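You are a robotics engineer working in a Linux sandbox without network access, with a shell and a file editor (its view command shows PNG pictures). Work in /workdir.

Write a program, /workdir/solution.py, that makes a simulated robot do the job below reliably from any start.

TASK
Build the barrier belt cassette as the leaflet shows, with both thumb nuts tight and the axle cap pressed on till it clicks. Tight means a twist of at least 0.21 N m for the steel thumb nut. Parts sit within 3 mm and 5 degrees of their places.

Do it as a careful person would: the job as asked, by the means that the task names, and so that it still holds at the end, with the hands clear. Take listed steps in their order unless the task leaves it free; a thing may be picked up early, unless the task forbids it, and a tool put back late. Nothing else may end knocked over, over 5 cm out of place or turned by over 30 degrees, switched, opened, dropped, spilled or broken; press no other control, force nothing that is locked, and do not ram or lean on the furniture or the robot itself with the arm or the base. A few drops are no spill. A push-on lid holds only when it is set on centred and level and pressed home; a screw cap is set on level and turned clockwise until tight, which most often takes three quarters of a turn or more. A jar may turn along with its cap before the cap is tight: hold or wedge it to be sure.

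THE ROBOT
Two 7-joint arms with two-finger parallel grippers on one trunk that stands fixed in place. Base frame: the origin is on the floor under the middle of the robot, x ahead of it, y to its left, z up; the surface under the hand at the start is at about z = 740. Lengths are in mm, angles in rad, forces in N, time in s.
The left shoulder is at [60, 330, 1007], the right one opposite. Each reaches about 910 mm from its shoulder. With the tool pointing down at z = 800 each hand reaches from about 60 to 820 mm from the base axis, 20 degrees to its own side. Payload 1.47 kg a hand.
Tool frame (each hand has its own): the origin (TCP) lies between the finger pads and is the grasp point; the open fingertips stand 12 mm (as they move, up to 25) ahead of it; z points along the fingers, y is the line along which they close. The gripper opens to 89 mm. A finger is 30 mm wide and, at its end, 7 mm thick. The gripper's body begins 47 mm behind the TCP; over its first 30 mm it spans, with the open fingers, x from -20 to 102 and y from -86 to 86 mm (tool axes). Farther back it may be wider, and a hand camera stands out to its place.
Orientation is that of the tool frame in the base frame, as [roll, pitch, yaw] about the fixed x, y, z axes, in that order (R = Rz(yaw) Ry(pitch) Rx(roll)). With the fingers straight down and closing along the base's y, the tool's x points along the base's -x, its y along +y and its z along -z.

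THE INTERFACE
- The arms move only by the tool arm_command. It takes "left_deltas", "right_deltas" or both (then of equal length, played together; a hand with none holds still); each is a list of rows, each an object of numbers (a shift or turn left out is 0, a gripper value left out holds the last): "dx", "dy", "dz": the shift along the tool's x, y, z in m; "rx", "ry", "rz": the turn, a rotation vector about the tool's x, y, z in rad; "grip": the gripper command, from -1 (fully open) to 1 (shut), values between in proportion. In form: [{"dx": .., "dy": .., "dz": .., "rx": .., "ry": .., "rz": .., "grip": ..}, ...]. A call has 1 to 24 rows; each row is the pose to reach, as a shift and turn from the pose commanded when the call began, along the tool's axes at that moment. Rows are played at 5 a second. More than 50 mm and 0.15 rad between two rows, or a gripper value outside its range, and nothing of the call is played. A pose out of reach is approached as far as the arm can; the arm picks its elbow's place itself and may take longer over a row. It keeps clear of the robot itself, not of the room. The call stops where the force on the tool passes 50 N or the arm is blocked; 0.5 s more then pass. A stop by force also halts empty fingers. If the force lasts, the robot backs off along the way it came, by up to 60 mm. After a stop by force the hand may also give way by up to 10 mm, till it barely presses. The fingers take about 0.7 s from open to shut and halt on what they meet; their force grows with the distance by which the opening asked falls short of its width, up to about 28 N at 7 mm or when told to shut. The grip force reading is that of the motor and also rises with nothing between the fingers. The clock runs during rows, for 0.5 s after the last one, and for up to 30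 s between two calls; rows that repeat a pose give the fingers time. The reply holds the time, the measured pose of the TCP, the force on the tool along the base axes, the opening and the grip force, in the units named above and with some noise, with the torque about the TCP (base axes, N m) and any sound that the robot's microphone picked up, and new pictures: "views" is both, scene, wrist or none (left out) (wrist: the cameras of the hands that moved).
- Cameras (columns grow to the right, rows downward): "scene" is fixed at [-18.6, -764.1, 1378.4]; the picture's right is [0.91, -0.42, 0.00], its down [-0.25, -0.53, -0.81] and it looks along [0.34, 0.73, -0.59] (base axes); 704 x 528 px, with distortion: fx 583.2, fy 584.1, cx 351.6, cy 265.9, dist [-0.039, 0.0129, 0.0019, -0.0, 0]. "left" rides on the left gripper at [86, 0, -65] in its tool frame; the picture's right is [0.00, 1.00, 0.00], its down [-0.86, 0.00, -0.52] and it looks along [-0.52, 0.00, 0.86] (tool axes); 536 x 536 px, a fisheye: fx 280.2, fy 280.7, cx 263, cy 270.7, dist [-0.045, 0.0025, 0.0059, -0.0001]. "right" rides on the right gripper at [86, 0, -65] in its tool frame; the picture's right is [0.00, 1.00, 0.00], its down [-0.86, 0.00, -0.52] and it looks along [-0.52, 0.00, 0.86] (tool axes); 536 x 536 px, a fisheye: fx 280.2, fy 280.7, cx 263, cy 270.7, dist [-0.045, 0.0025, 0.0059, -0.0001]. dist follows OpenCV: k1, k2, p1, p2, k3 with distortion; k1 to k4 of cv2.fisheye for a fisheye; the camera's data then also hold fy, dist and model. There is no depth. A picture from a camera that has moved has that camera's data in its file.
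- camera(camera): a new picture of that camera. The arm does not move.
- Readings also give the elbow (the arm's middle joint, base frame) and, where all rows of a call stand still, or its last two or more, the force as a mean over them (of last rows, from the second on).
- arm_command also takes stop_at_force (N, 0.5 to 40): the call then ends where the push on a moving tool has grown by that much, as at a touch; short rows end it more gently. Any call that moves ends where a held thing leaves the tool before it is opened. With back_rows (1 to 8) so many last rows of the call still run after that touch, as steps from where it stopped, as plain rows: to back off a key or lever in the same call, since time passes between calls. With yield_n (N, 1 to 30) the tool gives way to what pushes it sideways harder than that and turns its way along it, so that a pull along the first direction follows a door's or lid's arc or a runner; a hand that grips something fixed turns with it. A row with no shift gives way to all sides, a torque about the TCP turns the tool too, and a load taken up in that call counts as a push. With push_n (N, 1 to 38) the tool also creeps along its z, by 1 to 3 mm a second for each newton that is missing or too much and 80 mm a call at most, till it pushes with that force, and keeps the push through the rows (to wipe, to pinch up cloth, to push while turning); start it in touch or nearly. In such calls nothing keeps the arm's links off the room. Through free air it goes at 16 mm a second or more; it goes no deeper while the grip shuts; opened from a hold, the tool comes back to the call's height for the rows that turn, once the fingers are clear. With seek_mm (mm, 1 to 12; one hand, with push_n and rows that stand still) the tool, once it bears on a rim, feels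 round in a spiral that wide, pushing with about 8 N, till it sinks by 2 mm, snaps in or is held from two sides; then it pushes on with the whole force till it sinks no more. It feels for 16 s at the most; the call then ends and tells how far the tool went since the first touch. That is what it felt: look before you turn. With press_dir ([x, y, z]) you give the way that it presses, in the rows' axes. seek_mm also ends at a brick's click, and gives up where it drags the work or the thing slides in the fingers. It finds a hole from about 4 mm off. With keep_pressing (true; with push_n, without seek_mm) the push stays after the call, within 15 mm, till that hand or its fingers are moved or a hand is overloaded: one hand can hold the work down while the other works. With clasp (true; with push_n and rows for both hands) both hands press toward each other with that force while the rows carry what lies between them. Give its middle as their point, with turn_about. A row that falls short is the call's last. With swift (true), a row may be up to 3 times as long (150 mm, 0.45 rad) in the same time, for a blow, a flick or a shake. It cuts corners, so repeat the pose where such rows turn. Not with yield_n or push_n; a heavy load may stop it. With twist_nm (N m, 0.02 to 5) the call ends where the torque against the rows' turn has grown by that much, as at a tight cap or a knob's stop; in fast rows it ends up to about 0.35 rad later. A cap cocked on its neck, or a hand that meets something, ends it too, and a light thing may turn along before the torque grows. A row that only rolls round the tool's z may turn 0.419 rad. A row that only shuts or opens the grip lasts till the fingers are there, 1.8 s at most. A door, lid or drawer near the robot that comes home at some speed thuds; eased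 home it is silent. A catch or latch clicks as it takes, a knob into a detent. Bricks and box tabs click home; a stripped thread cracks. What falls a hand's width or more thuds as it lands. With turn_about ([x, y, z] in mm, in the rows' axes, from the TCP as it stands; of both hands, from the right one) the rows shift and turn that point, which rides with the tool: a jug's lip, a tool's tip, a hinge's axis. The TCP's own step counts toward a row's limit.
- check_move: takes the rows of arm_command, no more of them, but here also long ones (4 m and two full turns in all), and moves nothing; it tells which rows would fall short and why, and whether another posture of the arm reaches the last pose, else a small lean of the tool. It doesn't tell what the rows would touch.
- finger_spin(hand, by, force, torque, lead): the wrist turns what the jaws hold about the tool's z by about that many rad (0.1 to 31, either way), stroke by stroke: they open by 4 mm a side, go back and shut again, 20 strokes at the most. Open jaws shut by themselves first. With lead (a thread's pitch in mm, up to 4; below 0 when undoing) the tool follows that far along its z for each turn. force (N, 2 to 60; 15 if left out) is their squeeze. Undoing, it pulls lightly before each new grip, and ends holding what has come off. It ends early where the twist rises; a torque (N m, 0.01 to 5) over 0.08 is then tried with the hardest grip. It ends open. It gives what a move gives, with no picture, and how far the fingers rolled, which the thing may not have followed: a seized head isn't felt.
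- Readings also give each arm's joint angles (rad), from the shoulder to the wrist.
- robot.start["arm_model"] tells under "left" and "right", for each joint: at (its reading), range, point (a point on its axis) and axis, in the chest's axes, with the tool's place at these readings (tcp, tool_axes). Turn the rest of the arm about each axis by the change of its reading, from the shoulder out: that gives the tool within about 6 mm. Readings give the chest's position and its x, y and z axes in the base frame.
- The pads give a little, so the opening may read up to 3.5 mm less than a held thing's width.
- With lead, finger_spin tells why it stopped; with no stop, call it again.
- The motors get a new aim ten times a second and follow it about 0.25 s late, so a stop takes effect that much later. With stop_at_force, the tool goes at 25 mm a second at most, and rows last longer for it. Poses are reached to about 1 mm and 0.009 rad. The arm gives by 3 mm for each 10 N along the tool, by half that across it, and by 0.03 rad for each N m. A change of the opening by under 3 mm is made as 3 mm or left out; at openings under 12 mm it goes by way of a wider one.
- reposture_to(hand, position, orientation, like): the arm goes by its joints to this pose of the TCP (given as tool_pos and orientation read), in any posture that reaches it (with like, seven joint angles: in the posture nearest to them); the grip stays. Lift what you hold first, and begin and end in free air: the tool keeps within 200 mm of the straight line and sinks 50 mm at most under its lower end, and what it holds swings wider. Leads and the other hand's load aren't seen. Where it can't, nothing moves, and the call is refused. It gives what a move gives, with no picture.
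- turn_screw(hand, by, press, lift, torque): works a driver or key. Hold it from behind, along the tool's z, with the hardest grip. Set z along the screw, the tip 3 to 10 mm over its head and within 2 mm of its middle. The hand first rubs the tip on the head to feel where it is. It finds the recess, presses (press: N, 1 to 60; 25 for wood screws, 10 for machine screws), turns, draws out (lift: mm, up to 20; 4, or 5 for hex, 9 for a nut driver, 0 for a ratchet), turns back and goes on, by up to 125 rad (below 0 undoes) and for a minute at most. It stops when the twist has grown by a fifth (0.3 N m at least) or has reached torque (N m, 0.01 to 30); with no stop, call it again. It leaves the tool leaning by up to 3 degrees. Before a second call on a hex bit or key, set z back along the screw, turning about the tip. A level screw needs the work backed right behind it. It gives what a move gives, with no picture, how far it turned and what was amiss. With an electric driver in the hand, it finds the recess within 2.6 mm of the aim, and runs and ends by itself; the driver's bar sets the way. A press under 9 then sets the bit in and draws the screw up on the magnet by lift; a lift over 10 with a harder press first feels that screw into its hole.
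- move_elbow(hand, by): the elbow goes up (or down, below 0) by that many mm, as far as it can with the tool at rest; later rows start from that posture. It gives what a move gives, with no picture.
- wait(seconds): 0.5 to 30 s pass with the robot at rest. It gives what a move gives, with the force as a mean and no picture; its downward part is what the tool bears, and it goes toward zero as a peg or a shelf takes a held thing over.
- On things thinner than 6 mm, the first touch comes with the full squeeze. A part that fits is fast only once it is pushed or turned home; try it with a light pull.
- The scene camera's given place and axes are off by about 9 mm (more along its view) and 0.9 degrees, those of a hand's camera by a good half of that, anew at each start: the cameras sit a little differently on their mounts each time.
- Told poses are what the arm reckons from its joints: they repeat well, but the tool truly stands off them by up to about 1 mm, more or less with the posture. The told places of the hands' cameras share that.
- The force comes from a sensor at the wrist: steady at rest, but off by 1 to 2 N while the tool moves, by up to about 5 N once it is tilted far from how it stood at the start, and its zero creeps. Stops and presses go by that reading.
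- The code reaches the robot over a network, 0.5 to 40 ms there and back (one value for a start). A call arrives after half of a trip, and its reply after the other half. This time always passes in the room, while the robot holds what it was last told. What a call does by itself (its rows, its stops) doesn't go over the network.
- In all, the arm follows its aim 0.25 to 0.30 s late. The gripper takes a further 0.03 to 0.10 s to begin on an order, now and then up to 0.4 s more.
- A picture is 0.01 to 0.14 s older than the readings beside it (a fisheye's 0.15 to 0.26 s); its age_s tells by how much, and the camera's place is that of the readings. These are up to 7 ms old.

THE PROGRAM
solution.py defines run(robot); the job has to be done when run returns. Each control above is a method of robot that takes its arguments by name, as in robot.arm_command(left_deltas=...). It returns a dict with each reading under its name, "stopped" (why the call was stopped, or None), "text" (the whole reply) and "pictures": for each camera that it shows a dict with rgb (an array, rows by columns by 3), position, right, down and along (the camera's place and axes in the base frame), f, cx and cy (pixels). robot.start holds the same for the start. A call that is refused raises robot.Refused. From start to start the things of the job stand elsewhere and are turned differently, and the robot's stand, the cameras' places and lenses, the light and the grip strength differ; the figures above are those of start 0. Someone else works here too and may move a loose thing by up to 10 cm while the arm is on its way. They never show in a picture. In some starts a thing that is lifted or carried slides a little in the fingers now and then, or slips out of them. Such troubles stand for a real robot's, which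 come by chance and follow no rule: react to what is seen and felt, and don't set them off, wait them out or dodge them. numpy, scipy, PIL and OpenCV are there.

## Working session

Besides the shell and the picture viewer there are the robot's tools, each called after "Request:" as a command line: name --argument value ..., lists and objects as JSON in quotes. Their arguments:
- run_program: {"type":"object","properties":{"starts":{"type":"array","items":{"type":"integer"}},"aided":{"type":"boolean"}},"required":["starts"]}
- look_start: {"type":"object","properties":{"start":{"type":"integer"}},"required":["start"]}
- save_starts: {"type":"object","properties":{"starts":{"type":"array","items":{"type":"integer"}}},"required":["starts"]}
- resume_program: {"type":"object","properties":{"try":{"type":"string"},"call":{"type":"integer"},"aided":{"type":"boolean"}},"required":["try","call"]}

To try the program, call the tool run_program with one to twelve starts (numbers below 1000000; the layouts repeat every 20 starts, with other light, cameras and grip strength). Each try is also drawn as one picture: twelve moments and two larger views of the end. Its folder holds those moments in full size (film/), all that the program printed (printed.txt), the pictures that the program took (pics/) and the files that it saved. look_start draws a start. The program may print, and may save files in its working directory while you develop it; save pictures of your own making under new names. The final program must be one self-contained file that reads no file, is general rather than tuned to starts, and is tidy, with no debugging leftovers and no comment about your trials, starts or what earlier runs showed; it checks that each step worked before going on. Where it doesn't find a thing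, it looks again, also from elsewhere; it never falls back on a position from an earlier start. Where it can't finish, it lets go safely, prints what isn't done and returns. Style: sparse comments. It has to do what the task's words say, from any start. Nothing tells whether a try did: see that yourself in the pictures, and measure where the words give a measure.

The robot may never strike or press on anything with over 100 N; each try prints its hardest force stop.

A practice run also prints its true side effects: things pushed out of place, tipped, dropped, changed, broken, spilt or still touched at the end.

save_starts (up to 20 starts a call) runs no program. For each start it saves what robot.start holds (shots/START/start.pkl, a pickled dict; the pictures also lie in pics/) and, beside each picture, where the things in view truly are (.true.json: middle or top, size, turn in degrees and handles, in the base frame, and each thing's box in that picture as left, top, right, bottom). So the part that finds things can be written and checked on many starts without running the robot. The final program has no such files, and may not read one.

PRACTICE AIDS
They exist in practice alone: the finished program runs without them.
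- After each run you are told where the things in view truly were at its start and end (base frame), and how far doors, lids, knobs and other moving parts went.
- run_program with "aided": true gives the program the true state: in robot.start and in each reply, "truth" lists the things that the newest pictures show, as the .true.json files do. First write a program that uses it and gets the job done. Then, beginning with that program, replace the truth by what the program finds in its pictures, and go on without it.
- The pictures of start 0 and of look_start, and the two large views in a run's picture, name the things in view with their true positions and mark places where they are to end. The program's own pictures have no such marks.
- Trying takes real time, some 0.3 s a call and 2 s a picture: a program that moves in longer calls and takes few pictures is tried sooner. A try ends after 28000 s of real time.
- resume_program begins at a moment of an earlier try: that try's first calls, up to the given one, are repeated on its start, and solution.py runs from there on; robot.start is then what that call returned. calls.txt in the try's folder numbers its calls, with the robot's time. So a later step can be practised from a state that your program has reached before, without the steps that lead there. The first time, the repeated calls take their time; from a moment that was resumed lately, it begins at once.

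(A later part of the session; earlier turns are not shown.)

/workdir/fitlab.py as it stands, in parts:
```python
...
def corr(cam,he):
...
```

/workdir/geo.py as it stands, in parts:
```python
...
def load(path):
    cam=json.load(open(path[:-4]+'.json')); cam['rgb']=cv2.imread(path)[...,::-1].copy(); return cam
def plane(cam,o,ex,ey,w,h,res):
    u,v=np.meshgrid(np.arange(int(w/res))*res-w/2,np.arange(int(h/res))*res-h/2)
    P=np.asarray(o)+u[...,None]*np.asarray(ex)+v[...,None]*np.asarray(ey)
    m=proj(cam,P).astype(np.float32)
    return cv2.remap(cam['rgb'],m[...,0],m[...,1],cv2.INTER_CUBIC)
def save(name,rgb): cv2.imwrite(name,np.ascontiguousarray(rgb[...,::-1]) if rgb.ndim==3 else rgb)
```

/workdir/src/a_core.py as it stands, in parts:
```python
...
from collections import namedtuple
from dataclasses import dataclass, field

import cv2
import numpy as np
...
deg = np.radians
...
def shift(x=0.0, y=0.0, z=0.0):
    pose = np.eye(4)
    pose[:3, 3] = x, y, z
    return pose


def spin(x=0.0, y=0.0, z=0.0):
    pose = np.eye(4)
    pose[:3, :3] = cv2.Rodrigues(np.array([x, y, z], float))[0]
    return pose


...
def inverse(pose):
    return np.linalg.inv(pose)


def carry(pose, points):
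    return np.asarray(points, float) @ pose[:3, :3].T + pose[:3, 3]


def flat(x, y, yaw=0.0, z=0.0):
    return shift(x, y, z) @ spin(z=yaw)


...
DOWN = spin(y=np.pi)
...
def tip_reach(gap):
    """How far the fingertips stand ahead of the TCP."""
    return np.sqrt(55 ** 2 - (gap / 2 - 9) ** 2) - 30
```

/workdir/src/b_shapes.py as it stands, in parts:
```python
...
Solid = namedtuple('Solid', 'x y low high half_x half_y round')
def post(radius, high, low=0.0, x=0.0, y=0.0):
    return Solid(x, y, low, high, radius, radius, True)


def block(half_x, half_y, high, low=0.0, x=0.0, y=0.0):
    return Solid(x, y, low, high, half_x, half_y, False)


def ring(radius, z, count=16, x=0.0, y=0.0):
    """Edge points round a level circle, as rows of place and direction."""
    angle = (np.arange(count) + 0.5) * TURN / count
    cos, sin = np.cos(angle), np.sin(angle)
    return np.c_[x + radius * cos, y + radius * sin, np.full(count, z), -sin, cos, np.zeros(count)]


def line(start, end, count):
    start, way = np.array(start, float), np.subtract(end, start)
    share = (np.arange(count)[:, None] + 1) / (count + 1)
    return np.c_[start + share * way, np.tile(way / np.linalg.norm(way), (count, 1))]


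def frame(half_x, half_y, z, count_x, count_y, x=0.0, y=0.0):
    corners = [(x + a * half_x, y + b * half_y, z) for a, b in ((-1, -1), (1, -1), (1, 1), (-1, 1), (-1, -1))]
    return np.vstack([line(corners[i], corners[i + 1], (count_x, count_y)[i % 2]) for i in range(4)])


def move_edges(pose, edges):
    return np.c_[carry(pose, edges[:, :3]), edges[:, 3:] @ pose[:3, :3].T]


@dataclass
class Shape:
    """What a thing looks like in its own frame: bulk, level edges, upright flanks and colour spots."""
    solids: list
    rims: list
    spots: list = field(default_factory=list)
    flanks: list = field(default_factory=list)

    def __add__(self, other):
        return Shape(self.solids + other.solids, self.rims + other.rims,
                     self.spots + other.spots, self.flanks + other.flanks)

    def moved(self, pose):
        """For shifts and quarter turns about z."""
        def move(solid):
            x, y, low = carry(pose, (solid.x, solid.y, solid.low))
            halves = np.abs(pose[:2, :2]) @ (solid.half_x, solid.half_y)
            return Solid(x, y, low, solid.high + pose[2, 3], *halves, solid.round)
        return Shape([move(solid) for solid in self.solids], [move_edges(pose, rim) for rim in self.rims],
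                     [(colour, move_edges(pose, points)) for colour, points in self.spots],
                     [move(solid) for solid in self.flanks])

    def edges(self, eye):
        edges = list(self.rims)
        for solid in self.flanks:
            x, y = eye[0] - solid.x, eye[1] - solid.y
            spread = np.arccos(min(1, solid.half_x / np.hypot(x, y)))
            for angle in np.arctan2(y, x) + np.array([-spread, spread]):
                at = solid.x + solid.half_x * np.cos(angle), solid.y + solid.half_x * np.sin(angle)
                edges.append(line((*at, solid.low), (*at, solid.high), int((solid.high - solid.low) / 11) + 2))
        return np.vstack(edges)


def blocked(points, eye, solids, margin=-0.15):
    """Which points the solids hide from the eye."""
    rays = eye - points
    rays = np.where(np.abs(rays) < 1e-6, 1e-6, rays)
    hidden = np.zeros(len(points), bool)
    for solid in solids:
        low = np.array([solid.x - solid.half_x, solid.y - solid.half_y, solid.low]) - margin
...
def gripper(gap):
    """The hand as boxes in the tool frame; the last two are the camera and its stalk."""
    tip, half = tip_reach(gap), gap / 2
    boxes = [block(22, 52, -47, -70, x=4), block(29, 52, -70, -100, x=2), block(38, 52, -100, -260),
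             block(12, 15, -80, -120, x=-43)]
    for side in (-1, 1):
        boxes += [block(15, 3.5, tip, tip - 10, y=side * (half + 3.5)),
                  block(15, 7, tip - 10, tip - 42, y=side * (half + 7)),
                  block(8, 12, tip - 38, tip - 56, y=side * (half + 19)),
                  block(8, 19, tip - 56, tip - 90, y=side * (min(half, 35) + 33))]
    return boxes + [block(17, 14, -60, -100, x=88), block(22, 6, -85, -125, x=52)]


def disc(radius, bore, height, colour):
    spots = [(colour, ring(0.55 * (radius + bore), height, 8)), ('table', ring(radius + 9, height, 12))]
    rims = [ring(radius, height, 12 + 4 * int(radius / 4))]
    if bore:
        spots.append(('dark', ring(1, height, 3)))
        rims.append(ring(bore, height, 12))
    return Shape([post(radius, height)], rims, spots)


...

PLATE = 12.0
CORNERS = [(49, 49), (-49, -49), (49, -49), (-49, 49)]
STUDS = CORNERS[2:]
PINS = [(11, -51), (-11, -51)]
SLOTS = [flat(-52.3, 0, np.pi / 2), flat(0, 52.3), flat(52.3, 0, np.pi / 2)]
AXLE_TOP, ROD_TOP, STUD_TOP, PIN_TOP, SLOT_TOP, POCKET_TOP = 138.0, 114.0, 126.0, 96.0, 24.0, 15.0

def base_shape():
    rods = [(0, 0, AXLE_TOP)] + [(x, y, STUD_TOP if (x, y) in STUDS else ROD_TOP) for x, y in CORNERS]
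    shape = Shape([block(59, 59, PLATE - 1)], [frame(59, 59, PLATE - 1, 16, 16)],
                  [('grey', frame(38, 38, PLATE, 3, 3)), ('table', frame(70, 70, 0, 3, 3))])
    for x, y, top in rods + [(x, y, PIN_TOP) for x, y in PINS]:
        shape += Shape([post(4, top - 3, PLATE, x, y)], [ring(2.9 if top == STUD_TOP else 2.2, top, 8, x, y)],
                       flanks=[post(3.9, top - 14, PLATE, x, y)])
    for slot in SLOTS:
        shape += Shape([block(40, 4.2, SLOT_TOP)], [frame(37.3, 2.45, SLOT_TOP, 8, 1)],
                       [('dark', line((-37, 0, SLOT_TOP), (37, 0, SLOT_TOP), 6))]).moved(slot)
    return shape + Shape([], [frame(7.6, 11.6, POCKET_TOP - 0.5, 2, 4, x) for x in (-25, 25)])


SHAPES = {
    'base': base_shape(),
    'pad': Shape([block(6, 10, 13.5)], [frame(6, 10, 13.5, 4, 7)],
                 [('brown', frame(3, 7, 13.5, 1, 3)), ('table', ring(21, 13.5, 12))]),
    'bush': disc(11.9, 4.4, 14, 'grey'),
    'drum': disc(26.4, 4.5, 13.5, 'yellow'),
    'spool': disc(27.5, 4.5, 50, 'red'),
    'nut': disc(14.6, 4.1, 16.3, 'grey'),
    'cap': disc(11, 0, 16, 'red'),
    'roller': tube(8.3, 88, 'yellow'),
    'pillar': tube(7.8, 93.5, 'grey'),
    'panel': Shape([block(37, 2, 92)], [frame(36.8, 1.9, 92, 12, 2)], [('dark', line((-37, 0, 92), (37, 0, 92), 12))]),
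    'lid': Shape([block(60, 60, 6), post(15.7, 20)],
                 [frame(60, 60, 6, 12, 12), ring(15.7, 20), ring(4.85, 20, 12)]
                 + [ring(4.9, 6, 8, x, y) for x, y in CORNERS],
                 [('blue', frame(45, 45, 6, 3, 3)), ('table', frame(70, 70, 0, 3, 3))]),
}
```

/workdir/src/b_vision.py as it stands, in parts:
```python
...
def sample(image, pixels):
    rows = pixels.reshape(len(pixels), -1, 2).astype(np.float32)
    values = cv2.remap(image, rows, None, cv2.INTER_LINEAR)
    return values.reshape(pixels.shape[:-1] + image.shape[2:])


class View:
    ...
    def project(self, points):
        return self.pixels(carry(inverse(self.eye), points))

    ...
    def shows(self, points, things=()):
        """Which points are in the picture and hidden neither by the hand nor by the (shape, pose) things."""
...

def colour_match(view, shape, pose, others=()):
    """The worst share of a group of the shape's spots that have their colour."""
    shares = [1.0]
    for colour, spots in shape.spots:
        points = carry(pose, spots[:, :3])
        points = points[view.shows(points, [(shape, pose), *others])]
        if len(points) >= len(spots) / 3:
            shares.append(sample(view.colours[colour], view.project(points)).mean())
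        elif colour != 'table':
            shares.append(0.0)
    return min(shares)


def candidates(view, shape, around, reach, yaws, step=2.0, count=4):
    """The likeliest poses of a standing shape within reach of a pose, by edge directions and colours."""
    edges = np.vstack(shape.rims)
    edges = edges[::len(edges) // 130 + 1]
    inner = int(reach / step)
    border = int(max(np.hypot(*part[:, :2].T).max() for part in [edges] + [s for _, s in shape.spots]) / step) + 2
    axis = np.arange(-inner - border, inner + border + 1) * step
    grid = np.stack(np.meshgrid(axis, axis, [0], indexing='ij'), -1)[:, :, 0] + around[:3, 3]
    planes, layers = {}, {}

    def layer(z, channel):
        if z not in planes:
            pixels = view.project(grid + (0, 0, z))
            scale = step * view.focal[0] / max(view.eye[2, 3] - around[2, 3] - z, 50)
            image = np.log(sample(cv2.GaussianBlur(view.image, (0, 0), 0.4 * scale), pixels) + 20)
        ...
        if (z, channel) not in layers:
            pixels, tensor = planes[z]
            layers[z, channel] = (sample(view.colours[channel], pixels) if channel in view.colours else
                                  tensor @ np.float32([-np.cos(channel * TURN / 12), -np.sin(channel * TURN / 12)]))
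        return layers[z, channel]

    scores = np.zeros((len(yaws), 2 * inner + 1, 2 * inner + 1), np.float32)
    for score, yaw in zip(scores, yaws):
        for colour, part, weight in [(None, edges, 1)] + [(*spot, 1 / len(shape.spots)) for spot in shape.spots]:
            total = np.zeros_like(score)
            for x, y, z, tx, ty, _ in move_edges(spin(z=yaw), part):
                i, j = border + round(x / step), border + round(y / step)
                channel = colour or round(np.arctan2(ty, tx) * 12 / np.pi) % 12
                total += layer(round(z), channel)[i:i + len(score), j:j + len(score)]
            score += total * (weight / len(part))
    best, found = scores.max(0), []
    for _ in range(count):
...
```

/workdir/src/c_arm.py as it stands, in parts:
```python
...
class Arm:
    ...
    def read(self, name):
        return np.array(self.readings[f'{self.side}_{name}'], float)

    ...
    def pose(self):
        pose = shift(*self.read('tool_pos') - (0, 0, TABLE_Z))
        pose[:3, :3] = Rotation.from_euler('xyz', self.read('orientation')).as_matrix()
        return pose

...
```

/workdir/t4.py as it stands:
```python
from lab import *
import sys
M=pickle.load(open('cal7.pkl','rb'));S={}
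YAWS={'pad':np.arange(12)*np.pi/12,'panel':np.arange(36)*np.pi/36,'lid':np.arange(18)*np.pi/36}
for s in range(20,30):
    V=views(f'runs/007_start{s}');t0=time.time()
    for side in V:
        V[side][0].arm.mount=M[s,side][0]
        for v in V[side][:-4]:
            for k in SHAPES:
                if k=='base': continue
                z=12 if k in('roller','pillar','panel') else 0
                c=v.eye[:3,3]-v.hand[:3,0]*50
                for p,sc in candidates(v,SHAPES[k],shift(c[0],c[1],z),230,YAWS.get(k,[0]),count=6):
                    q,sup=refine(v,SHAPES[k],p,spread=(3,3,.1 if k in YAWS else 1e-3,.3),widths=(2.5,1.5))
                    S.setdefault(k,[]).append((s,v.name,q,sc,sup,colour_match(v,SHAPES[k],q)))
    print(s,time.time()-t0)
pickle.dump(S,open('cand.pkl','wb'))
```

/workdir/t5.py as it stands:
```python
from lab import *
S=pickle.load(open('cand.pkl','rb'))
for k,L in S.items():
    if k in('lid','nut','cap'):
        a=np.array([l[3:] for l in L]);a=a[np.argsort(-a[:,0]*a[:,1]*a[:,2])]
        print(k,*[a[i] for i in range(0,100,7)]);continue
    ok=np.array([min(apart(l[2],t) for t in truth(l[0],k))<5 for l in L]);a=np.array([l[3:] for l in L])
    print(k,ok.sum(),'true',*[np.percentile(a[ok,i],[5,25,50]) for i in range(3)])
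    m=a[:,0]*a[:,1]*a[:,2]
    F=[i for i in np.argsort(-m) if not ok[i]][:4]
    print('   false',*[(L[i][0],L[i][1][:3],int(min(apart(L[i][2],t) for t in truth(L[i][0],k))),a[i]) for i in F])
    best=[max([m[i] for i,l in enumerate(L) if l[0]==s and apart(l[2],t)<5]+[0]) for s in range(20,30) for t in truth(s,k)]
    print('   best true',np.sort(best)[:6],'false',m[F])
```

```bash
cd /workdir && python3 - <<'EOF'
s=open('src/b_shapes.py').read()
s=s.replace("""    'pad': Shape([block(6, 10, 13.5)], [frame(6, 10, 13.5, 4, 7)],
                 [('brown', frame(3, 7, 13.5, 1, 3)), ('table', ring(21, 13.5, 12))]),""",
"""    'pad': slab(6, 10, 13.5, (4, 7), 0, [('brown', frame(4, 8, 13, 1, 3)), ('brown', frame(4, 8, 1, 1, 3)),
                                         ('table', ring(22, 7, 12))]),""")
s=s.replace("""    'panel': Shape([block(37, 2, 92)], [frame(36.8, 1.9, 92, 12, 2)], [('dark', line((-37, 0, 92), (37, 0, 92), 12))]),""",
"""    'panel': slab(36.8, 1.9, 92, (12, 2), 12, [('dark', line((-41, 0, z), (41, 0, z), 9)) for z in (91, 55, 20)]
                  + [('brown', frame(30, 14, 0, 4, 0))]),""")
s=s.replace("""PLATE = 12.0""","""def slab(half_x, half_y, height, counts, foot, spots):
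    corners = [(a * half_x, b * half_y) for a in (-1, 1) for b in (-1, 1)]
    rims = [frame(half_x, half_y, z, *counts) for z in (height, foot)]
    rims += [line((*at, foot), (*at, height), int(height / 15) + 2) for at in corners]
    return Shape([block(half_x, half_y, height)], rims, spots)


PLATE = 12.0""")
s=s.replace("'spool': disc(27.5, 4.5, 50, 'red'),","'spool': disc(27.5, 4.5, 50, 'red') + Shape([], [], [('red', ring(22, 2, 8))], [post(27.5, 50)]),")
s=s.replace("'cap': disc(11, 0, 16, 'red'),","'cap': disc(11, 0, 16, 'red') + Shape([], [ring(11, 0, 20)], [('red', ring(7, 2, 8))]),")
s=s.replace("ring(0.55 * (radius + bore), height, 8)","ring(0.6 * radius + 0.3 * bore, height, 8)")
open('src/b_shapes.py','w').write(s)
s=open('src/b_vision.py').read()
a=s.index("def colour_match");b=s.index("def candidates")
s=s[:a]+'''def colour_match(view, shape, pose, others=()):
    """The worst share of a group of the shape's spots that have their colour."""
    shares = [1.0]
    for colour, spots in shape.spots:
        points = carry(pose, spots[:, :3])
        outer = blocked(spots[:, :3], spots[0, :3] + (0, 0, 1e5), shape.solids, 1).mean() + blocked(
            spots[:, :3], spots[0, :3] - (0, 0, 1e5), shape.solids, 1).mean() < 0.5
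        points = points[view.shows(points, [(shape, pose), *others] if outer else others)]
        if len(points) >= len(spots) / 3:
            shares.append(sample(view.colours[colour], view.project(points)).mean())
        elif not outer:
            shares.append(0.0)
    return min(shares)


'''+s[b:]
s=s.replace("""    edges = edges[::len(edges) // 130 + 1]""","""    edges = edges[np.abs(edges[:, 5]) < 0.5][::len(edges) // 130 + 1]""")
open('src/b_vision.py','w').write(s)
EOF
python3 t4.py | tail -1; python3 t5.py | grep -A2 -E '^(pad|spool|panel|cap)'
```

```text
29 5.116625547409058
pad 52 true [1.23 1.32 1.41] [0.77 0.87 0.92] [0.58 0.69 0.82]
   false (28, '017', 121, array([1.16, 0.77, 0.58])) (29, '010', 429, array([1.22, 0.67, 0.58])) (26, '017', 107, array([1.21, 0.67, 0.58])) (29, '017', 277, array([1.16, 0.69, 0.58]))
   best true [0.71 0.82 0.95 0.97 0.99 1.04] false [0.52 0.48 0.47 0.47]
--
spool 37 true [1.4  1.55 1.6 ] [0.61 0.68 0.73] [0.56 0.67 0.75]
   false (27, '017', 6, array([0.99, 0.6 , 0.65])) (22, '017', 16, array([1.  , 0.52, 0.45])) (26, '017', 17, array([1.01, 0.4 , 0.47])) (29, '010', 17, array([1.07, 0.35, 0.49]))
   best true [0.89 0.97 0.97 1.03 1.09 1.11] false [0.39 0.23 0.19 0.18]
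--
cap [1.82 1.   1.  ] [1.68 0.93 1.  ] [1.59 0.87 0.85] [1.53 0.77 0.83] [1.34 0.68 0.56] [1.12 0.52 0.45] [0.94 0.58 0.42] [1.   0.63 0.33] [0.99 0.5  0.4 ] [0.98 0.45 0.41] [1.04 0.4  0.42] [0.94 0.52 0.33] [0.79 0.39 0.5 ] [0.97 0.34 0.43] [0.97 0.42 0.33]
roller 55 true [1.18 1.31 1.46] [0.77 0.88 0.92] [0.39 0.87 0.98]
   false (26, '017', 381, array([1.35, 0.44, 0.99])) (26, '035', 46, array([1.22, 0.42, 0.88])) (29, '017', 344, array([1.17, 0.4 , 0.92])) (26, '013', 391, array([1.24, 0.35, 0.96]))
--
panel 83 true [1.18 1.31 1.38] [0.49 0.62 0.71] [0.  0.5 1. ]
   false (24, '006', 12, array([1.27, 0.58, 0.94])) (22, '010', 13, array([1.28, 0.58, 0.91])) (22, '010', 17, array([1.26, 0.64, 0.79])) (20, '017', 19, array([1.2 , 0.53, 0.95]))
   best true [0.26 0.6  0.68 0.68 0.75 0.8 ] false [0.69 0.67 0.63 0.6 ]
```

```bash
cd /workdir && python3 - <<'EOF'
s=open('src/b_shapes.py').read()
a=s.index("@dataclass\nclass Shape");b=s.index("    def edges(self, eye)")
s=s[:a]+'''@dataclass
class Shape:
    """A thing in its own frame: its bulk, its edges, its round flanks, and the colours on and around it."""
    solids: list
    rims: list
    flanks: list = field(default_factory=list)
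    spots: list = field(default_factory=list)
    ground: list = field(default_factory=list)

    def __add__(self, other):
        return Shape(self.solids + other.solids, self.rims + other.rims, self.flanks + other.flanks,
                     self.spots + other.spots, self.ground + other.ground)

    def moved(self, pose):
        """Its bulk and edges after a shift and quarter turns about z."""
        def move(solid):
            x, y, low = carry(pose, (solid.x, solid.y, solid.low))
            halves = np.abs(pose[:2, :2]) @ (solid.half_x, solid.half_y)
            return Solid(x, y, low, solid.high + pose[2, 3], *halves, solid.round)
        return Shape([move(solid) for solid in self.solids], [move_edges(pose, rim) for rim in self.rims],
                     [move(solid) for solid in self.flanks])

    @property
    def height(self):
        return max(solid.high for solid in self.solids)

    @cached_property
    def cloud(self):
        """Points on its sides and tops."""
        points = []
        for x, y, low, high, half_x, half_y, is_round in self.solids:
            for scale, bottom in ((1, low), (0.5, high), (0, high)):
                a, b = scale * half_x + 0.01, scale * half_y + 0.01
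                for z in np.arange(high, bottom - 0.1, -8):
                    points.append(ring(a, z, int(a) + 4, x, y) if is_round else
                                  frame(a, b, z, int(a / 3) + 1, int(b / 3) + 1, x, y))
        return np.vstack(points)[:, :3]

'''+s[b:]
s=s.replace("""    boxes = [block(22, 52, -47, -70, x=4), block(29, 52, -70, -100, x=2), block(38, 52, -100, -260),""","""    boxes = [block(23, 52, -47, -77, x=3), block(29, 52, -77, -98, x=2), block(38, 52, -98, -260),""")
a=s.index("def disc(");b=s.index("PLATE = 12.0")
s=s[:a]+'''def clearance(tool, gap, points):
    """How far the hand at a pose stays from points; below zero if it meets them."""
    local = carry(inverse(tool), points)
    local = local[np.hypot(local[:, 0] - 20, local[:, 1]) < 130]
    least = 50.0
    for x, y, low, high, half_x, half_y, _ in gripper(gap):
        out = np.abs(local - (x, y, (low + high) / 2)) - (half_x, half_y, (high - low) / 2)
        least = np.min(np.linalg.norm(out.clip(0), axis=1) + out.max(1).clip(None, 0), initial=least)
    return least


def disc(radius, bore, height, colour):
    shape = Shape([post(radius, height)], [ring(radius, height, 12 + 4 * int(radius / 4))],
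                  spots=[(colour, ring(0.6 * radius + 0.3 * bore, height, 8))],
                  ground=[('table', ring(radius + 9, height, 12))])
    return shape + Shape([], [ring(bore, height, 12)], spots=[('dark', ring(1, height, 3))]) if bore else shape


def tube(radius, height, colour):
    return Shape([post(radius, height)], [ring(radius, height), ring(4.6, height, 12)], [post(radius, height)],
                 [(colour, ring(0.5 * radius + 2.3, height, 8)), ('dark', ring(2, height, 4))])


def slab(half_x, half_y, height, counts, foot, spots, ground):
    corners = [(a * half_x, b * half_y) for a in (-1, 1) for b in (-1, 1)]
    rims = [frame(half_x, half_y, z, *counts) for z in (height, foot)]
    rims += [line((*at, foot), (*at, height), int(height / 15) + 2) for at in corners]
    return Shape([block(half_x, half_y, height)], rims, spots=spots, ground=ground)


'''+s[b:]
a=s.index("def base_shape")
s=s[:a]+'''def base_shape():
    rods = [(0, 0, AXLE_TOP)] + [(x, y, STUD_TOP if (x, y) in STUDS else ROD_TOP) for x, y in CORNERS]
    shape = Shape([block(59, 59, PLATE - 1)], [frame(59, 59, PLATE - 1, 16, 16)],
                  spots=[('grey', frame(38, 38, PLATE, 3, 3))], ground=[('table', frame(70, 70, 0, 3, 3))])
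    for x, y, top in rods + [(x, y, PIN_TOP) for x, y in PINS]:
        shape += Shape([post(4, top - 2, PLATE, x, y)], [ring(2.9 if top == STUD_TOP else 2.2, top, 8, x, y)],
                       [post(3.9, top - 14, PLATE, x, y)])
    for slot in SLOTS:
        shape += Shape([block(40, 4.2, SLOT_TOP)], [frame(37.3, 2.45, SLOT_TOP, 8, 1)]).moved(slot)
        shape.spots.append(('dark', move_edges(slot, line((-37, 0, SLOT_TOP), (37, 0, SLOT_TOP), 6))))
    return shape + Shape([], [frame(7.6, 11.6, POCKET_TOP - 0.5, 2, 4, x) for x in (-25, 25)])


SHAPES = {
    'base': base_shape(),
    'pad': slab(6, 10, 13.5, (4, 7), 0, [('brown', frame(4, 8, 13, 1, 3)), ('brown', frame(3, 7, 4, 1, 3))],
                [('table', ring(22, 7, 12))]),
    'bush': disc(11.9, 4.4, 14, 'grey'),
    'drum': disc(26.4, 4.5, 13.5, 'yellow'),
    'spool': disc(27.5, 4.5, 50, 'red') + Shape([], [], [post(27.5, 50)], [('red', ring(22, 2, 8))]),
    'nut': disc(14.6, 4.1, 16.3, 'grey'),
    'cap': disc(11, 0, 16, 'red') + Shape([], [ring(11, 0, 20)], spots=[('red', ring(7, 2, 8))]),
    'roller': tube(8.3, 88, 'yellow'),
    'pillar': tube(7.8, 93.5, 'grey'),
    'panel': slab(36.8, 1.9, 92, (12, 2), 12, [('dark', line((-41, 0, z), (41, 0, z), 9)) for z in (91, 55, 20)],
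                  [('brown', frame(30, 14, 0, 4, 0))]),
    'lid': Shape([block(60, 60, 6), post(15.7, 20)],
                 [frame(60, 60, 6, 12, 12), ring(15.7, 20), ring(4.85, 20, 12)]
                 + [ring(4.9, 6, 8, x, y) for x, y in CORNERS],
                 spots=[('blue', frame(45, 45, 6, 3, 3))], ground=[('table', frame(70, 70, 0, 3, 3))]),
}
'''
open('src/b_shapes.py','w').write(s)
s=open('src/a_core.py').read()
s=s.replace("from dataclasses import dataclass, field\n","from dataclasses import dataclass, field\nfrom functools import cached_property\n")
open('src/a_core.py','w').write(s)
s=open('src/b_vision.py').read()
a=s.index("def colour_match");b=s.index("def candidates")
s=s[:a]+'''def colour_match(view, shape, pose, others=()):
    """The worst share of a group of the shape's spots that have their colour."""
    shares = [1.0]
    for groups, hiding, unseen in ((shape.spots, others, 0.0), (shape.ground, [(shape, pose), *others], 1.0)):
        for colour, spots in groups:
            points = carry(pose, spots[:, :3])
            points = points[view.shows(points, hiding)]
            enough = len(points) >= len(spots) / 3
            shares.append(sample(view.colours[colour], view.project(points)).mean() if enough else unseen)
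    return min(shares)


'''+s[b:]
s=s.replace("""    inner = int(reach / step)
    border = int(max(np.hypot(*part[:, :2].T).max() for part in [edges] + [s for _, s in shape.spots]) / step) + 2
""","""    spots = shape.spots + shape.ground
    probes = [(None, edges, 1)] + [(colour, points, 1 / len(spots)) for colour, points in spots]
    inner = int(reach / step)
    border = int(max(np.hypot(*points[:, :2].T).max() for _, points, _ in probes) / step) + 2
""")
s=s.replace("for colour, part, weight in [(None, edges, 1)] + [(*spot, 1 / len(shape.spots)) for spot in shape.spots]:","for colour, part, weight in probes:")
open('src/b_vision.py','w').write(s)
EOF
cat > t6.py <<'EOF'
from lab import *
import itertools
C=SHAPES['base'].cloud
def padhold(phi,tilt,off,up=6.5):
    w=12*abs(np.sin(deg(phi)))+20*abs(np.cos(deg(phi)))
    return flat(0,0,deg(phi),up)@DOWN@spin(y=deg(tilt))@shift(-off,0,-tip_reach(w)),w
for sx in (1,-1):
    R=[]
    for phi,tilt,off in itertools.product(range(-65,66,5),range(-4,22,2),range(0,12,2)):
        if abs(phi)<20: continue
        for flip in (0,180):
            for sg in (1,-1):
                T,w=padhold(phi+flip,tilt*sg,off*sg)
                R.append((clearance(flat(25*sx,0,0,12)@T,w+6,C[C[:,2]>13]),phi+flip,tilt*sg,off*sg,round(w,1)))
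    R.sort(reverse=True)
    for r in R[:14]: print(sx,np.round(r,1))
EOF
python3 t6.py
```

```text
1 [-0.5 40.  12.   0.  23. ]
1 [-0.9 40.  14.   0.  23. ]
1 [-0.9 40.  10.   0.  23. ]
1 [ -1.2 245.  -12.   -6.   19.3]
1 [-1.2 65.  12.   8.  19.3]
1 [-1.2 65.  12.   6.  19.3]
1 [-1.3 55.  14.   2.  21.3]
1 [-1.3 40.  14.   2.  23. ]
1 [-1.4 45.  14.   2.  22.6]
1 [-1.4 45.  14.   0.  22.6]
1 [-1.4 35.  14.   0.  23.3]
1 [-1.4 35.  14.   2.  23.3]
1 [-1.4 65.  14.   2.  19.3]
1 [-1.5 25.  10.   2.  23.2]
-1 [ -1.5 -45.   -8.    0.   22.6]
-1 [ -1.5 -40.   -6.    0.   23. ]
-1 [ -1.6 -50.   -6.   -2.   22. ]
-1 [ -1.7 -45.   -6.    0.   22.6]
-1 [ -1.7 -50.  -10.    0.   22. ]
-1 [ -1.7 -50.   -8.   -2.   22. ]
-1 [ -1.7 135.   10.    0.   22.6]
-1 [ -1.8 -50.   -8.    0.   22. ]
-1 [ -1.9 135.    8.    0.   22.6]
-1 [ -1.9 -50.   -6.   -4.   22. ]
-1 [ -1.9 -50.   -6.   -6.   22. ]
-1 [ -1.9 -50.   -8.   -4.   22. ]
-1 [ -1.9 -50.   -4.   -6.   22. ]
-1 [ -2. 140.  10.   2.  23.]
```

```bash
cd /workdir && for r in 002_start0 003_start10 004_start10 005_start10; do echo $r; ls runs/$r/pics | grep png | tr '\n' ' '; echo; done; tail -32 runs/004_start10/solution.py; tail -30 runs/005_start10/solution.py
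```

```text
002_start0
000_left.png 000_right.png 000_scene.png 003_right.png 006_right.png 008_right.png 010_right.png 012_right.png 015_right.png 017_right.png 019_right.png 021_right.png 024_right.png 026_right.png 028_right.png 030_right.png 
003_start10
000_left.png 000_right.png 000_scene.png 004_right.png 006_right.png 008_right.png 010_right.png 013_right.png 015_right.png 017_right.png 020_right.png 022_right.png 024_right.png 027_right.png 029_right.png 031_right.png 034_right.png 036_right.png 038_right.png 041_right.png 043_right.png 046_right.png 048_right.png 050_right.png 052_right.png 055_right.png 057_right.png 059_right.png 061_right.png 064_right.png 066_right.png 068_right.png 071_right.png 073_right.png 075_right.png 078_right.png 080_right.png 082_right.png 085_right.png 087_right.png 089_right.png 091_right.png 094_right.png 096_right.png 098_right.png 100_right.png 
004_start10
000_left.png 000_right.png 000_scene.png 010_right.png 012_right.png 015_right.png 018_right.png 020_right.png 024_right.png 026_right.png 029_right.png 031_right.png 033_right.png 038_right.png 041_right.png 
005_start10
000_left.png 000_right.png 000_scene.png 070_right.png 075_right.png 082_right.png 086_right.png 090_right.png 095_right.png 102_right.png 106_right.png 
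        return out
    def pic(s): return s.call('camera',camera=s.side)['pictures'][s.side]
def arms(robot):
    last=dict(robot.start);return Arm(robot,'left',last),Arm(robot,'right',last)
def gap(g): return 1-2*g/88.8
def run(robot):
    L,R=arms(robot)
    o=L.repose(L.p,L.R,[.2,-.2,0,2,0,1.3,-2.9]);print(o['text'])
    R.repose(R.p,R.R,[.4,0,0,2,0,1.3,-2.6])
    C=np.array([400,170,1000.])
    L.go(C,down(90),grip=gap(20))
    L.go(C,down(90))
    L.go(C,down(90))
    R.go([420,-200,1050],down(-90))
    Rt=down(-90,-75)
    # camera at y=-40 looking along +y
    R.repose(np.array([400,-30,1020.]),down(90,75),[.1,0,0,2,1.4,1.3,0])
    R.pic()
    R.go([400,20,1060]);R.pic()
    R.go([400,20,1120]);R.pic()
    R.go([400,-10,1100])
    for y in (90,135,180,225,270):
        L.go(C,down(y));R.pic()
        if y in (90,270):
            L.go(C,down(y),grip=-1,hold=6);R.pic();L.go(C,down(y),grip=gap(20),hold=6)
    L.go(C,down(180))
    R.go([400,-10,1020]);R.pic()
    L.go(C,down(270));R.pic()
    L.go(C,down(90));R.pic()
    for d in (.3,.3,.3,-.3,-.3,-.3,1,-1):
        L.go(L.p+[d,0,0])
    print(robot.check_move(left_deltas=[{'dx':.4},{'dx':.4,'rz':2.}])) 
    if grip is not None: row['grip']=grip
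    return A.call('arm_command',**{A.side+'_deltas':[row]*n},**kw)
def run(robot):
    L,R=arms(robot)
    R.repose(R.p,R.R,[.4,0,0,2,0,1.3,-2.6])
    R.go([400,-150,950],down(-90))
    p0,R0=R.p,R.R
    def show(tag): print(tag,(R0.T@(R.p-p0)).round(1),(Rot.from_matrix(R0.T@R.R).as_rotvec()*1000).round(),R.q,R.last['time_s'])
    for ax in (0,1):
        c=np.zeros(3)
        for d in [.3]*6+[-.3]*6:
            v=np.zeros(3);v[ax]=d;c+=v;raw(R,v,n=1);show(c.round(1))
    for i in range(2): R.call('wait',seconds=2);show('wait')
    for ax in (0,2):
        c=np.zeros(3)
        for d in [.002]*4+[-.002]*4:
            v=np.zeros(3);v[ax]=d;c+=v;raw(R,[0,0,0],v,n=1);show(c.round(3))
    for k in range(4):
        raw(R,[0,0,20],n=1);show('dn');raw(R,[0,0,0],n=3);show('hold');raw(R,[0,0,-20],n=3);show('up')
    print(robot.check_move(right_deltas=[{'dx':.2},{'dx':.9,'rz':2.}]))
    # pad at 491,-67 yaw -74 : long axis at 16 deg
    for psi in (45,31):
        yaw=16+psi-90
        R.go([491,-67,950],down(yaw),grip=gap(40));R.go([491,-67,800],down(yaw));R.pic()
        R.go([491,-67,769],down(yaw));R.go(R.p,grip=1,hold=4);R.go([491,-67,800]);R.pic()
        for i in range(3):
            o=R.call('wait',seconds=10);R.say();print(o['right_grasp_force'])
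        R.pic()
        o=R.go([491,-67,762],stop_at_force=3,hold=0);print(o['text'])
        R.go(R.p,grip=gap(40),hold=3);R.go([491,-67,800]);R.pic()
```

```bash
cd /workdir && python3 - <<'EOF'
from geo import *
import json
from fitlab import corr
he=json.load(open('he3.json'));he=np.array([he[f'h{i}'] for i in range(6)])
ims=[]
for n in ('020','024','026','029','033','038'):
    c=corr(load(f'runs/004_start10/pics/{n}_right.png'),he)
    im=plane(c,[400,170,1060],[1,0,0],[0,0,-1],200,200,.32)
    for k in range(-100,101,20):
        p=int((k+100)/.32);cv2.line(im,(p,0),(p,8),(255,0,0));cv2.line(im,(0,p),(8,p),(255,0,0))
    ims.append(im)
save('v/c1.png',np.vstack([np.hstack(ims[:3]),np.hstack(ims[3:])]))
EOF
```

```text
(no output)
```

View /workdir/v/c1.png

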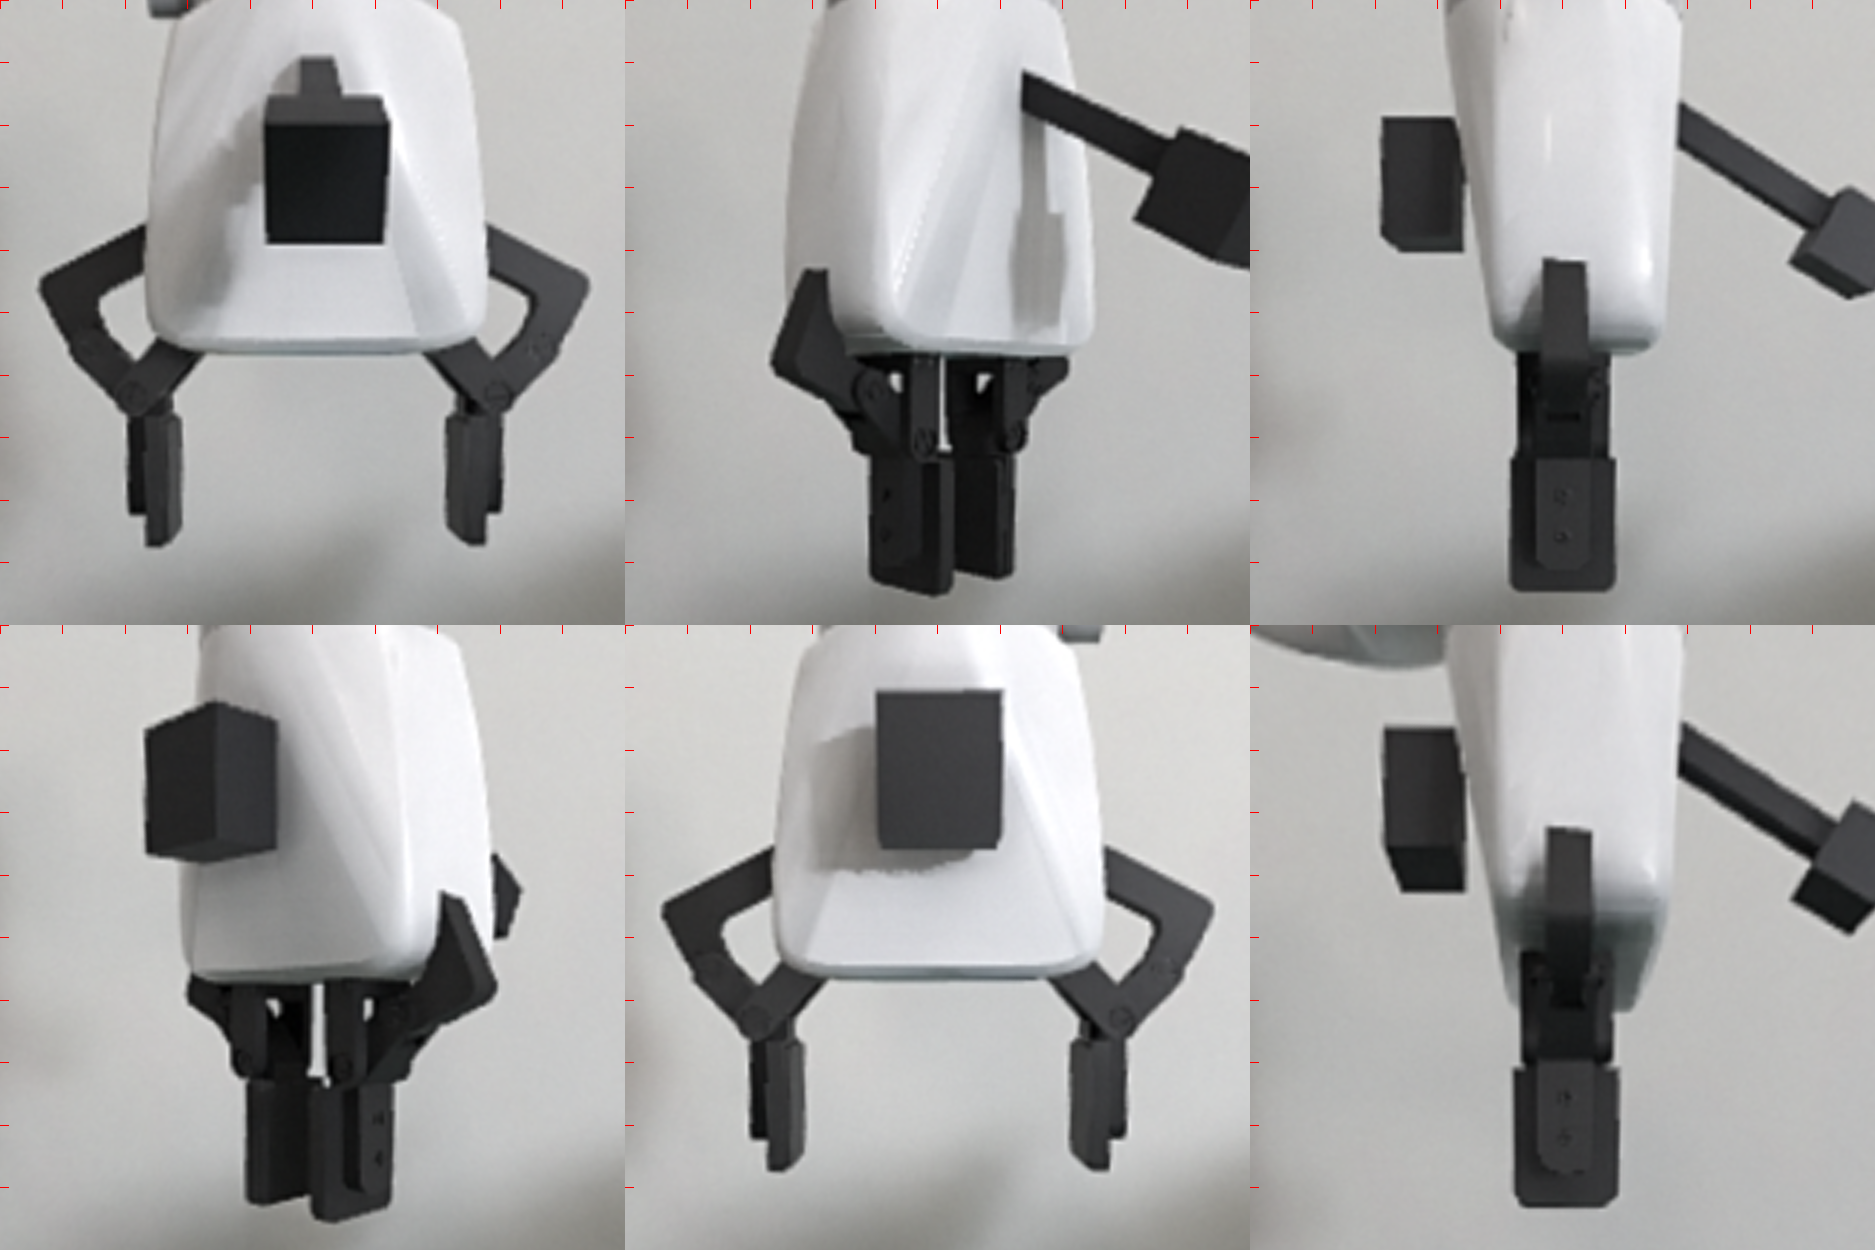

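```bash
cd /workdir && python3 - <<'EOF'
s=open('src/b_shapes.py').read()
a=s.index("    boxes = [block(23");b=s.index("    return boxes + [")
s=s[:a]+'''    boxes = [block(22.5, 52, -47, -62, x=4), block(25, 52, -62, -80, x=3), block(29, 51, -80, -100, x=2),
             block(38, 50, -100, -260), block(12, 15, -80, -120, x=-42)]
    for side in (-1, 1):
        boxes += [block(15, 3.5, tip, tip - 42, y=side * (half + 3.5)),
                  block(8, 3, tip - 7, tip - 42, y=side * (half + 10)),
                  block(14, 8, tip - 42, tip - 54, y=side * (half + 11)),
                  block(7, 10, tip - 46, tip - 60, y=side * (half + 24)),
                  block(7, 19, tip - 60, tip - 96, y=side * (min(half, 34) + 33))]
'''+s[b:]
open('src/b_shapes.py','w').write(s)
EOF
cat > t6.py <<'EOF'
from lab import *
import itertools
B=SHAPES['base'];C=Shape(B.solids[1:],[]).cloud
def padhold(phi,tilt,off,up):
    w=12*abs(np.sin(deg(phi)))+20*abs(np.cos(deg(phi)))
    return flat(0,0,deg(phi),up)@DOWN@spin(y=deg(tilt))@shift(-off,0,-tip_reach(w)),w
def per(tool,gap):
    local=carry(inverse(tool),C);r=[]
    for x, y, low, high, half_x, half_y, _ in gripper(gap):
        out = np.abs(local - (x, y, (low + high) / 2)) - (half_x, half_y, (high - low) / 2)
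        d=np.linalg.norm(out.clip(0), axis=1) + out.max(1).clip(None, 0);r.append((round(d.min(),1),len(r),tuple(C[d.argmin()].round().astype(int).tolist())))
    return [(float(a),b,c) for a,b,c in sorted(r)[:4]]
for up in (8,11):
  for sx in (1,-1):
    R=[]
    for phi,tilt,off in itertools.product(range(-70,71,5),range(0,24,2),range(-6,12,2)):
        if abs(phi)<15: continue
        for flip in (0,180):
            for sg in (1,-1):
                T,w=padhold(phi+flip,tilt*sg,off*sg,up)
                R.append((clearance(flat(25*sx,0,0,13)@T,w+4,C),phi+flip,tilt*sg,off*sg,round(w,1)))
    R.sort(reverse=True);seen=[]
    for r in R:
        if all(abs(r[1]-a)>12 for a in seen):
            seen.append(r[1]);T,w=padhold(*r[1:4],up);print(up,sx,np.round(r,1),per(flat(25*sx,0,0,13)@T,w+4))
        if len(seen)>3: break
EOF
python3 t6.py
```

```text
8 1 [  0.4 250.  -10.   -4.   18.1] [(0.4, 2, (2, 4, 128)), (0.6, 10, (48, 13, 24)), (1.4, 5, (4, -2, 32)), (1.7, 1, (47, 45, 112))]
8 1 [ 0.1 70.  14.   4.  18.1] [(0.1, 5, (48, 13, 24)), (0.3, 0, (2, 4, 96)), (0.7, 1, (47, 45, 112)), (0.9, 6, (50, 5, 24))]
8 1 [-0.1 40.  14.  -2.  23. ] [(-0.1, 0, (51, -45, 100)), (0.5, 5, (48, -8, 24)), (0.5, 10, (4, 2, 32)), (2.3, 1, (51, -45, 116))]
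8 1 [ -0.6 230.  -12.    0.   22. ] [(-0.6, 10, (48, -3, 24)), (-0.5, 5, (4, 2, 32)), (0.3, 4, (4, -2, 136)), (1.1, 1, (47, 45, 112))]
8 -1 [ -0.7 -60.   -8.   -2.   20.4] [(-0.7, 10, (-4, -2, 24)), (-0.6, 2, (-2, 4, 136)), (-0.5, 5, (-48, 3, 24)), (-0.1, 16, (-51, 53, 124))]
8 -1 [ -1.  135.   12.   -2.   22.6] [(-1.0, 4, (-53, 47, 124)), (-1.0, 5, (-2, 4, 32)), (0.5, 2, (-47, 45, 124)), (0.5, 10, (-48, -3, 24))]
8 -1 [ -1.1 -45.   -6.    0.   22.6] [(-1.1, 2, (-2, 4, 136)), (-1.0, 4, (-2, -4, 136)), (-1.0, 5, (-48, -3, 24)), (-0.8, 10, (-2, 4, 24))]
8 -1 [ -1.2 240.   12.    0.   20.4] [(-1.2, 0, (-9, -47, 94)), (-1.0, 10, (-4, 2, 32)), (-0.5, 5, (-48, -3, 24)), (-0.5, 14, (13, -47, 94))]
11 1 [  0.9 250.  -10.   -4.   18.1] [(0.9, 2, (2, 4, 136)), (0.9, 10, (48, 8, 24)), (1.4, 5, (4, -2, 32)), (1.9, 6, (2, 4, 32))]
11 1 [ 0.8 70.  14.   4.  18.1] [(0.8, 5, (48, 13, 24)), (1.3, 0, (2, 4, 104)), (1.4, 10, (4, -2, 32)), (1.5, 1, (47, 45, 112))]
11 1 [ 0.5 40.  14.   0.  23. ] [(0.5, 5, (48, -8, 24)), (1.3, 0, (51, -45, 100)), (1.4, 1, (45, 47, 112)), (1.8, 10, (4, 2, 32))]
11 1 [ -0.7 230.   -8.   -2.   22. ] [(-0.7, 10, (50, 0, 24)), (0.3, 4, (4, -2, 136)), (0.4, 5, (2, 4, 32)), (2.7, 2, (2, 4, 136))]
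11 -1 [ -0.3 -65.  -12.    2.   19.3] [(-0.3, 2, (-47, 45, 124)), (-0.3, 11, (-2, 4, 40)), (-0.0, 10, (-4, -2, 56)), (0.0, 16, (-51, 53, 124))]
11 -1 [ -0.7 -50.   -8.   -2.   22. ] [(-0.7, 5, (-50, 0, 24)), (0.3, 4, (-4, -2, 136)), (0.4, 10, (-2, 4, 32)), (1.7, 2, (-47, 45, 124))]
11 -1 [ -0.9 140.   10.    0.   23. ] [(-0.9, 0, (-51, -45, 112)), (0.5, 10, (-48, -8, 24)), (1.0, 2, (-45, 47, 124)), (1.1, 15, (45, -47, 124))]
11 -1 [ -1.4  60.   -4.  -10.   20.4] [(-1.4, 10, (-50, -10, 24)), (-0.7, 0, (-15, -53, 94)), (-0.7, 2, (-2, -4, 136)), (0.3, 9, (13, -47, 94))]
```

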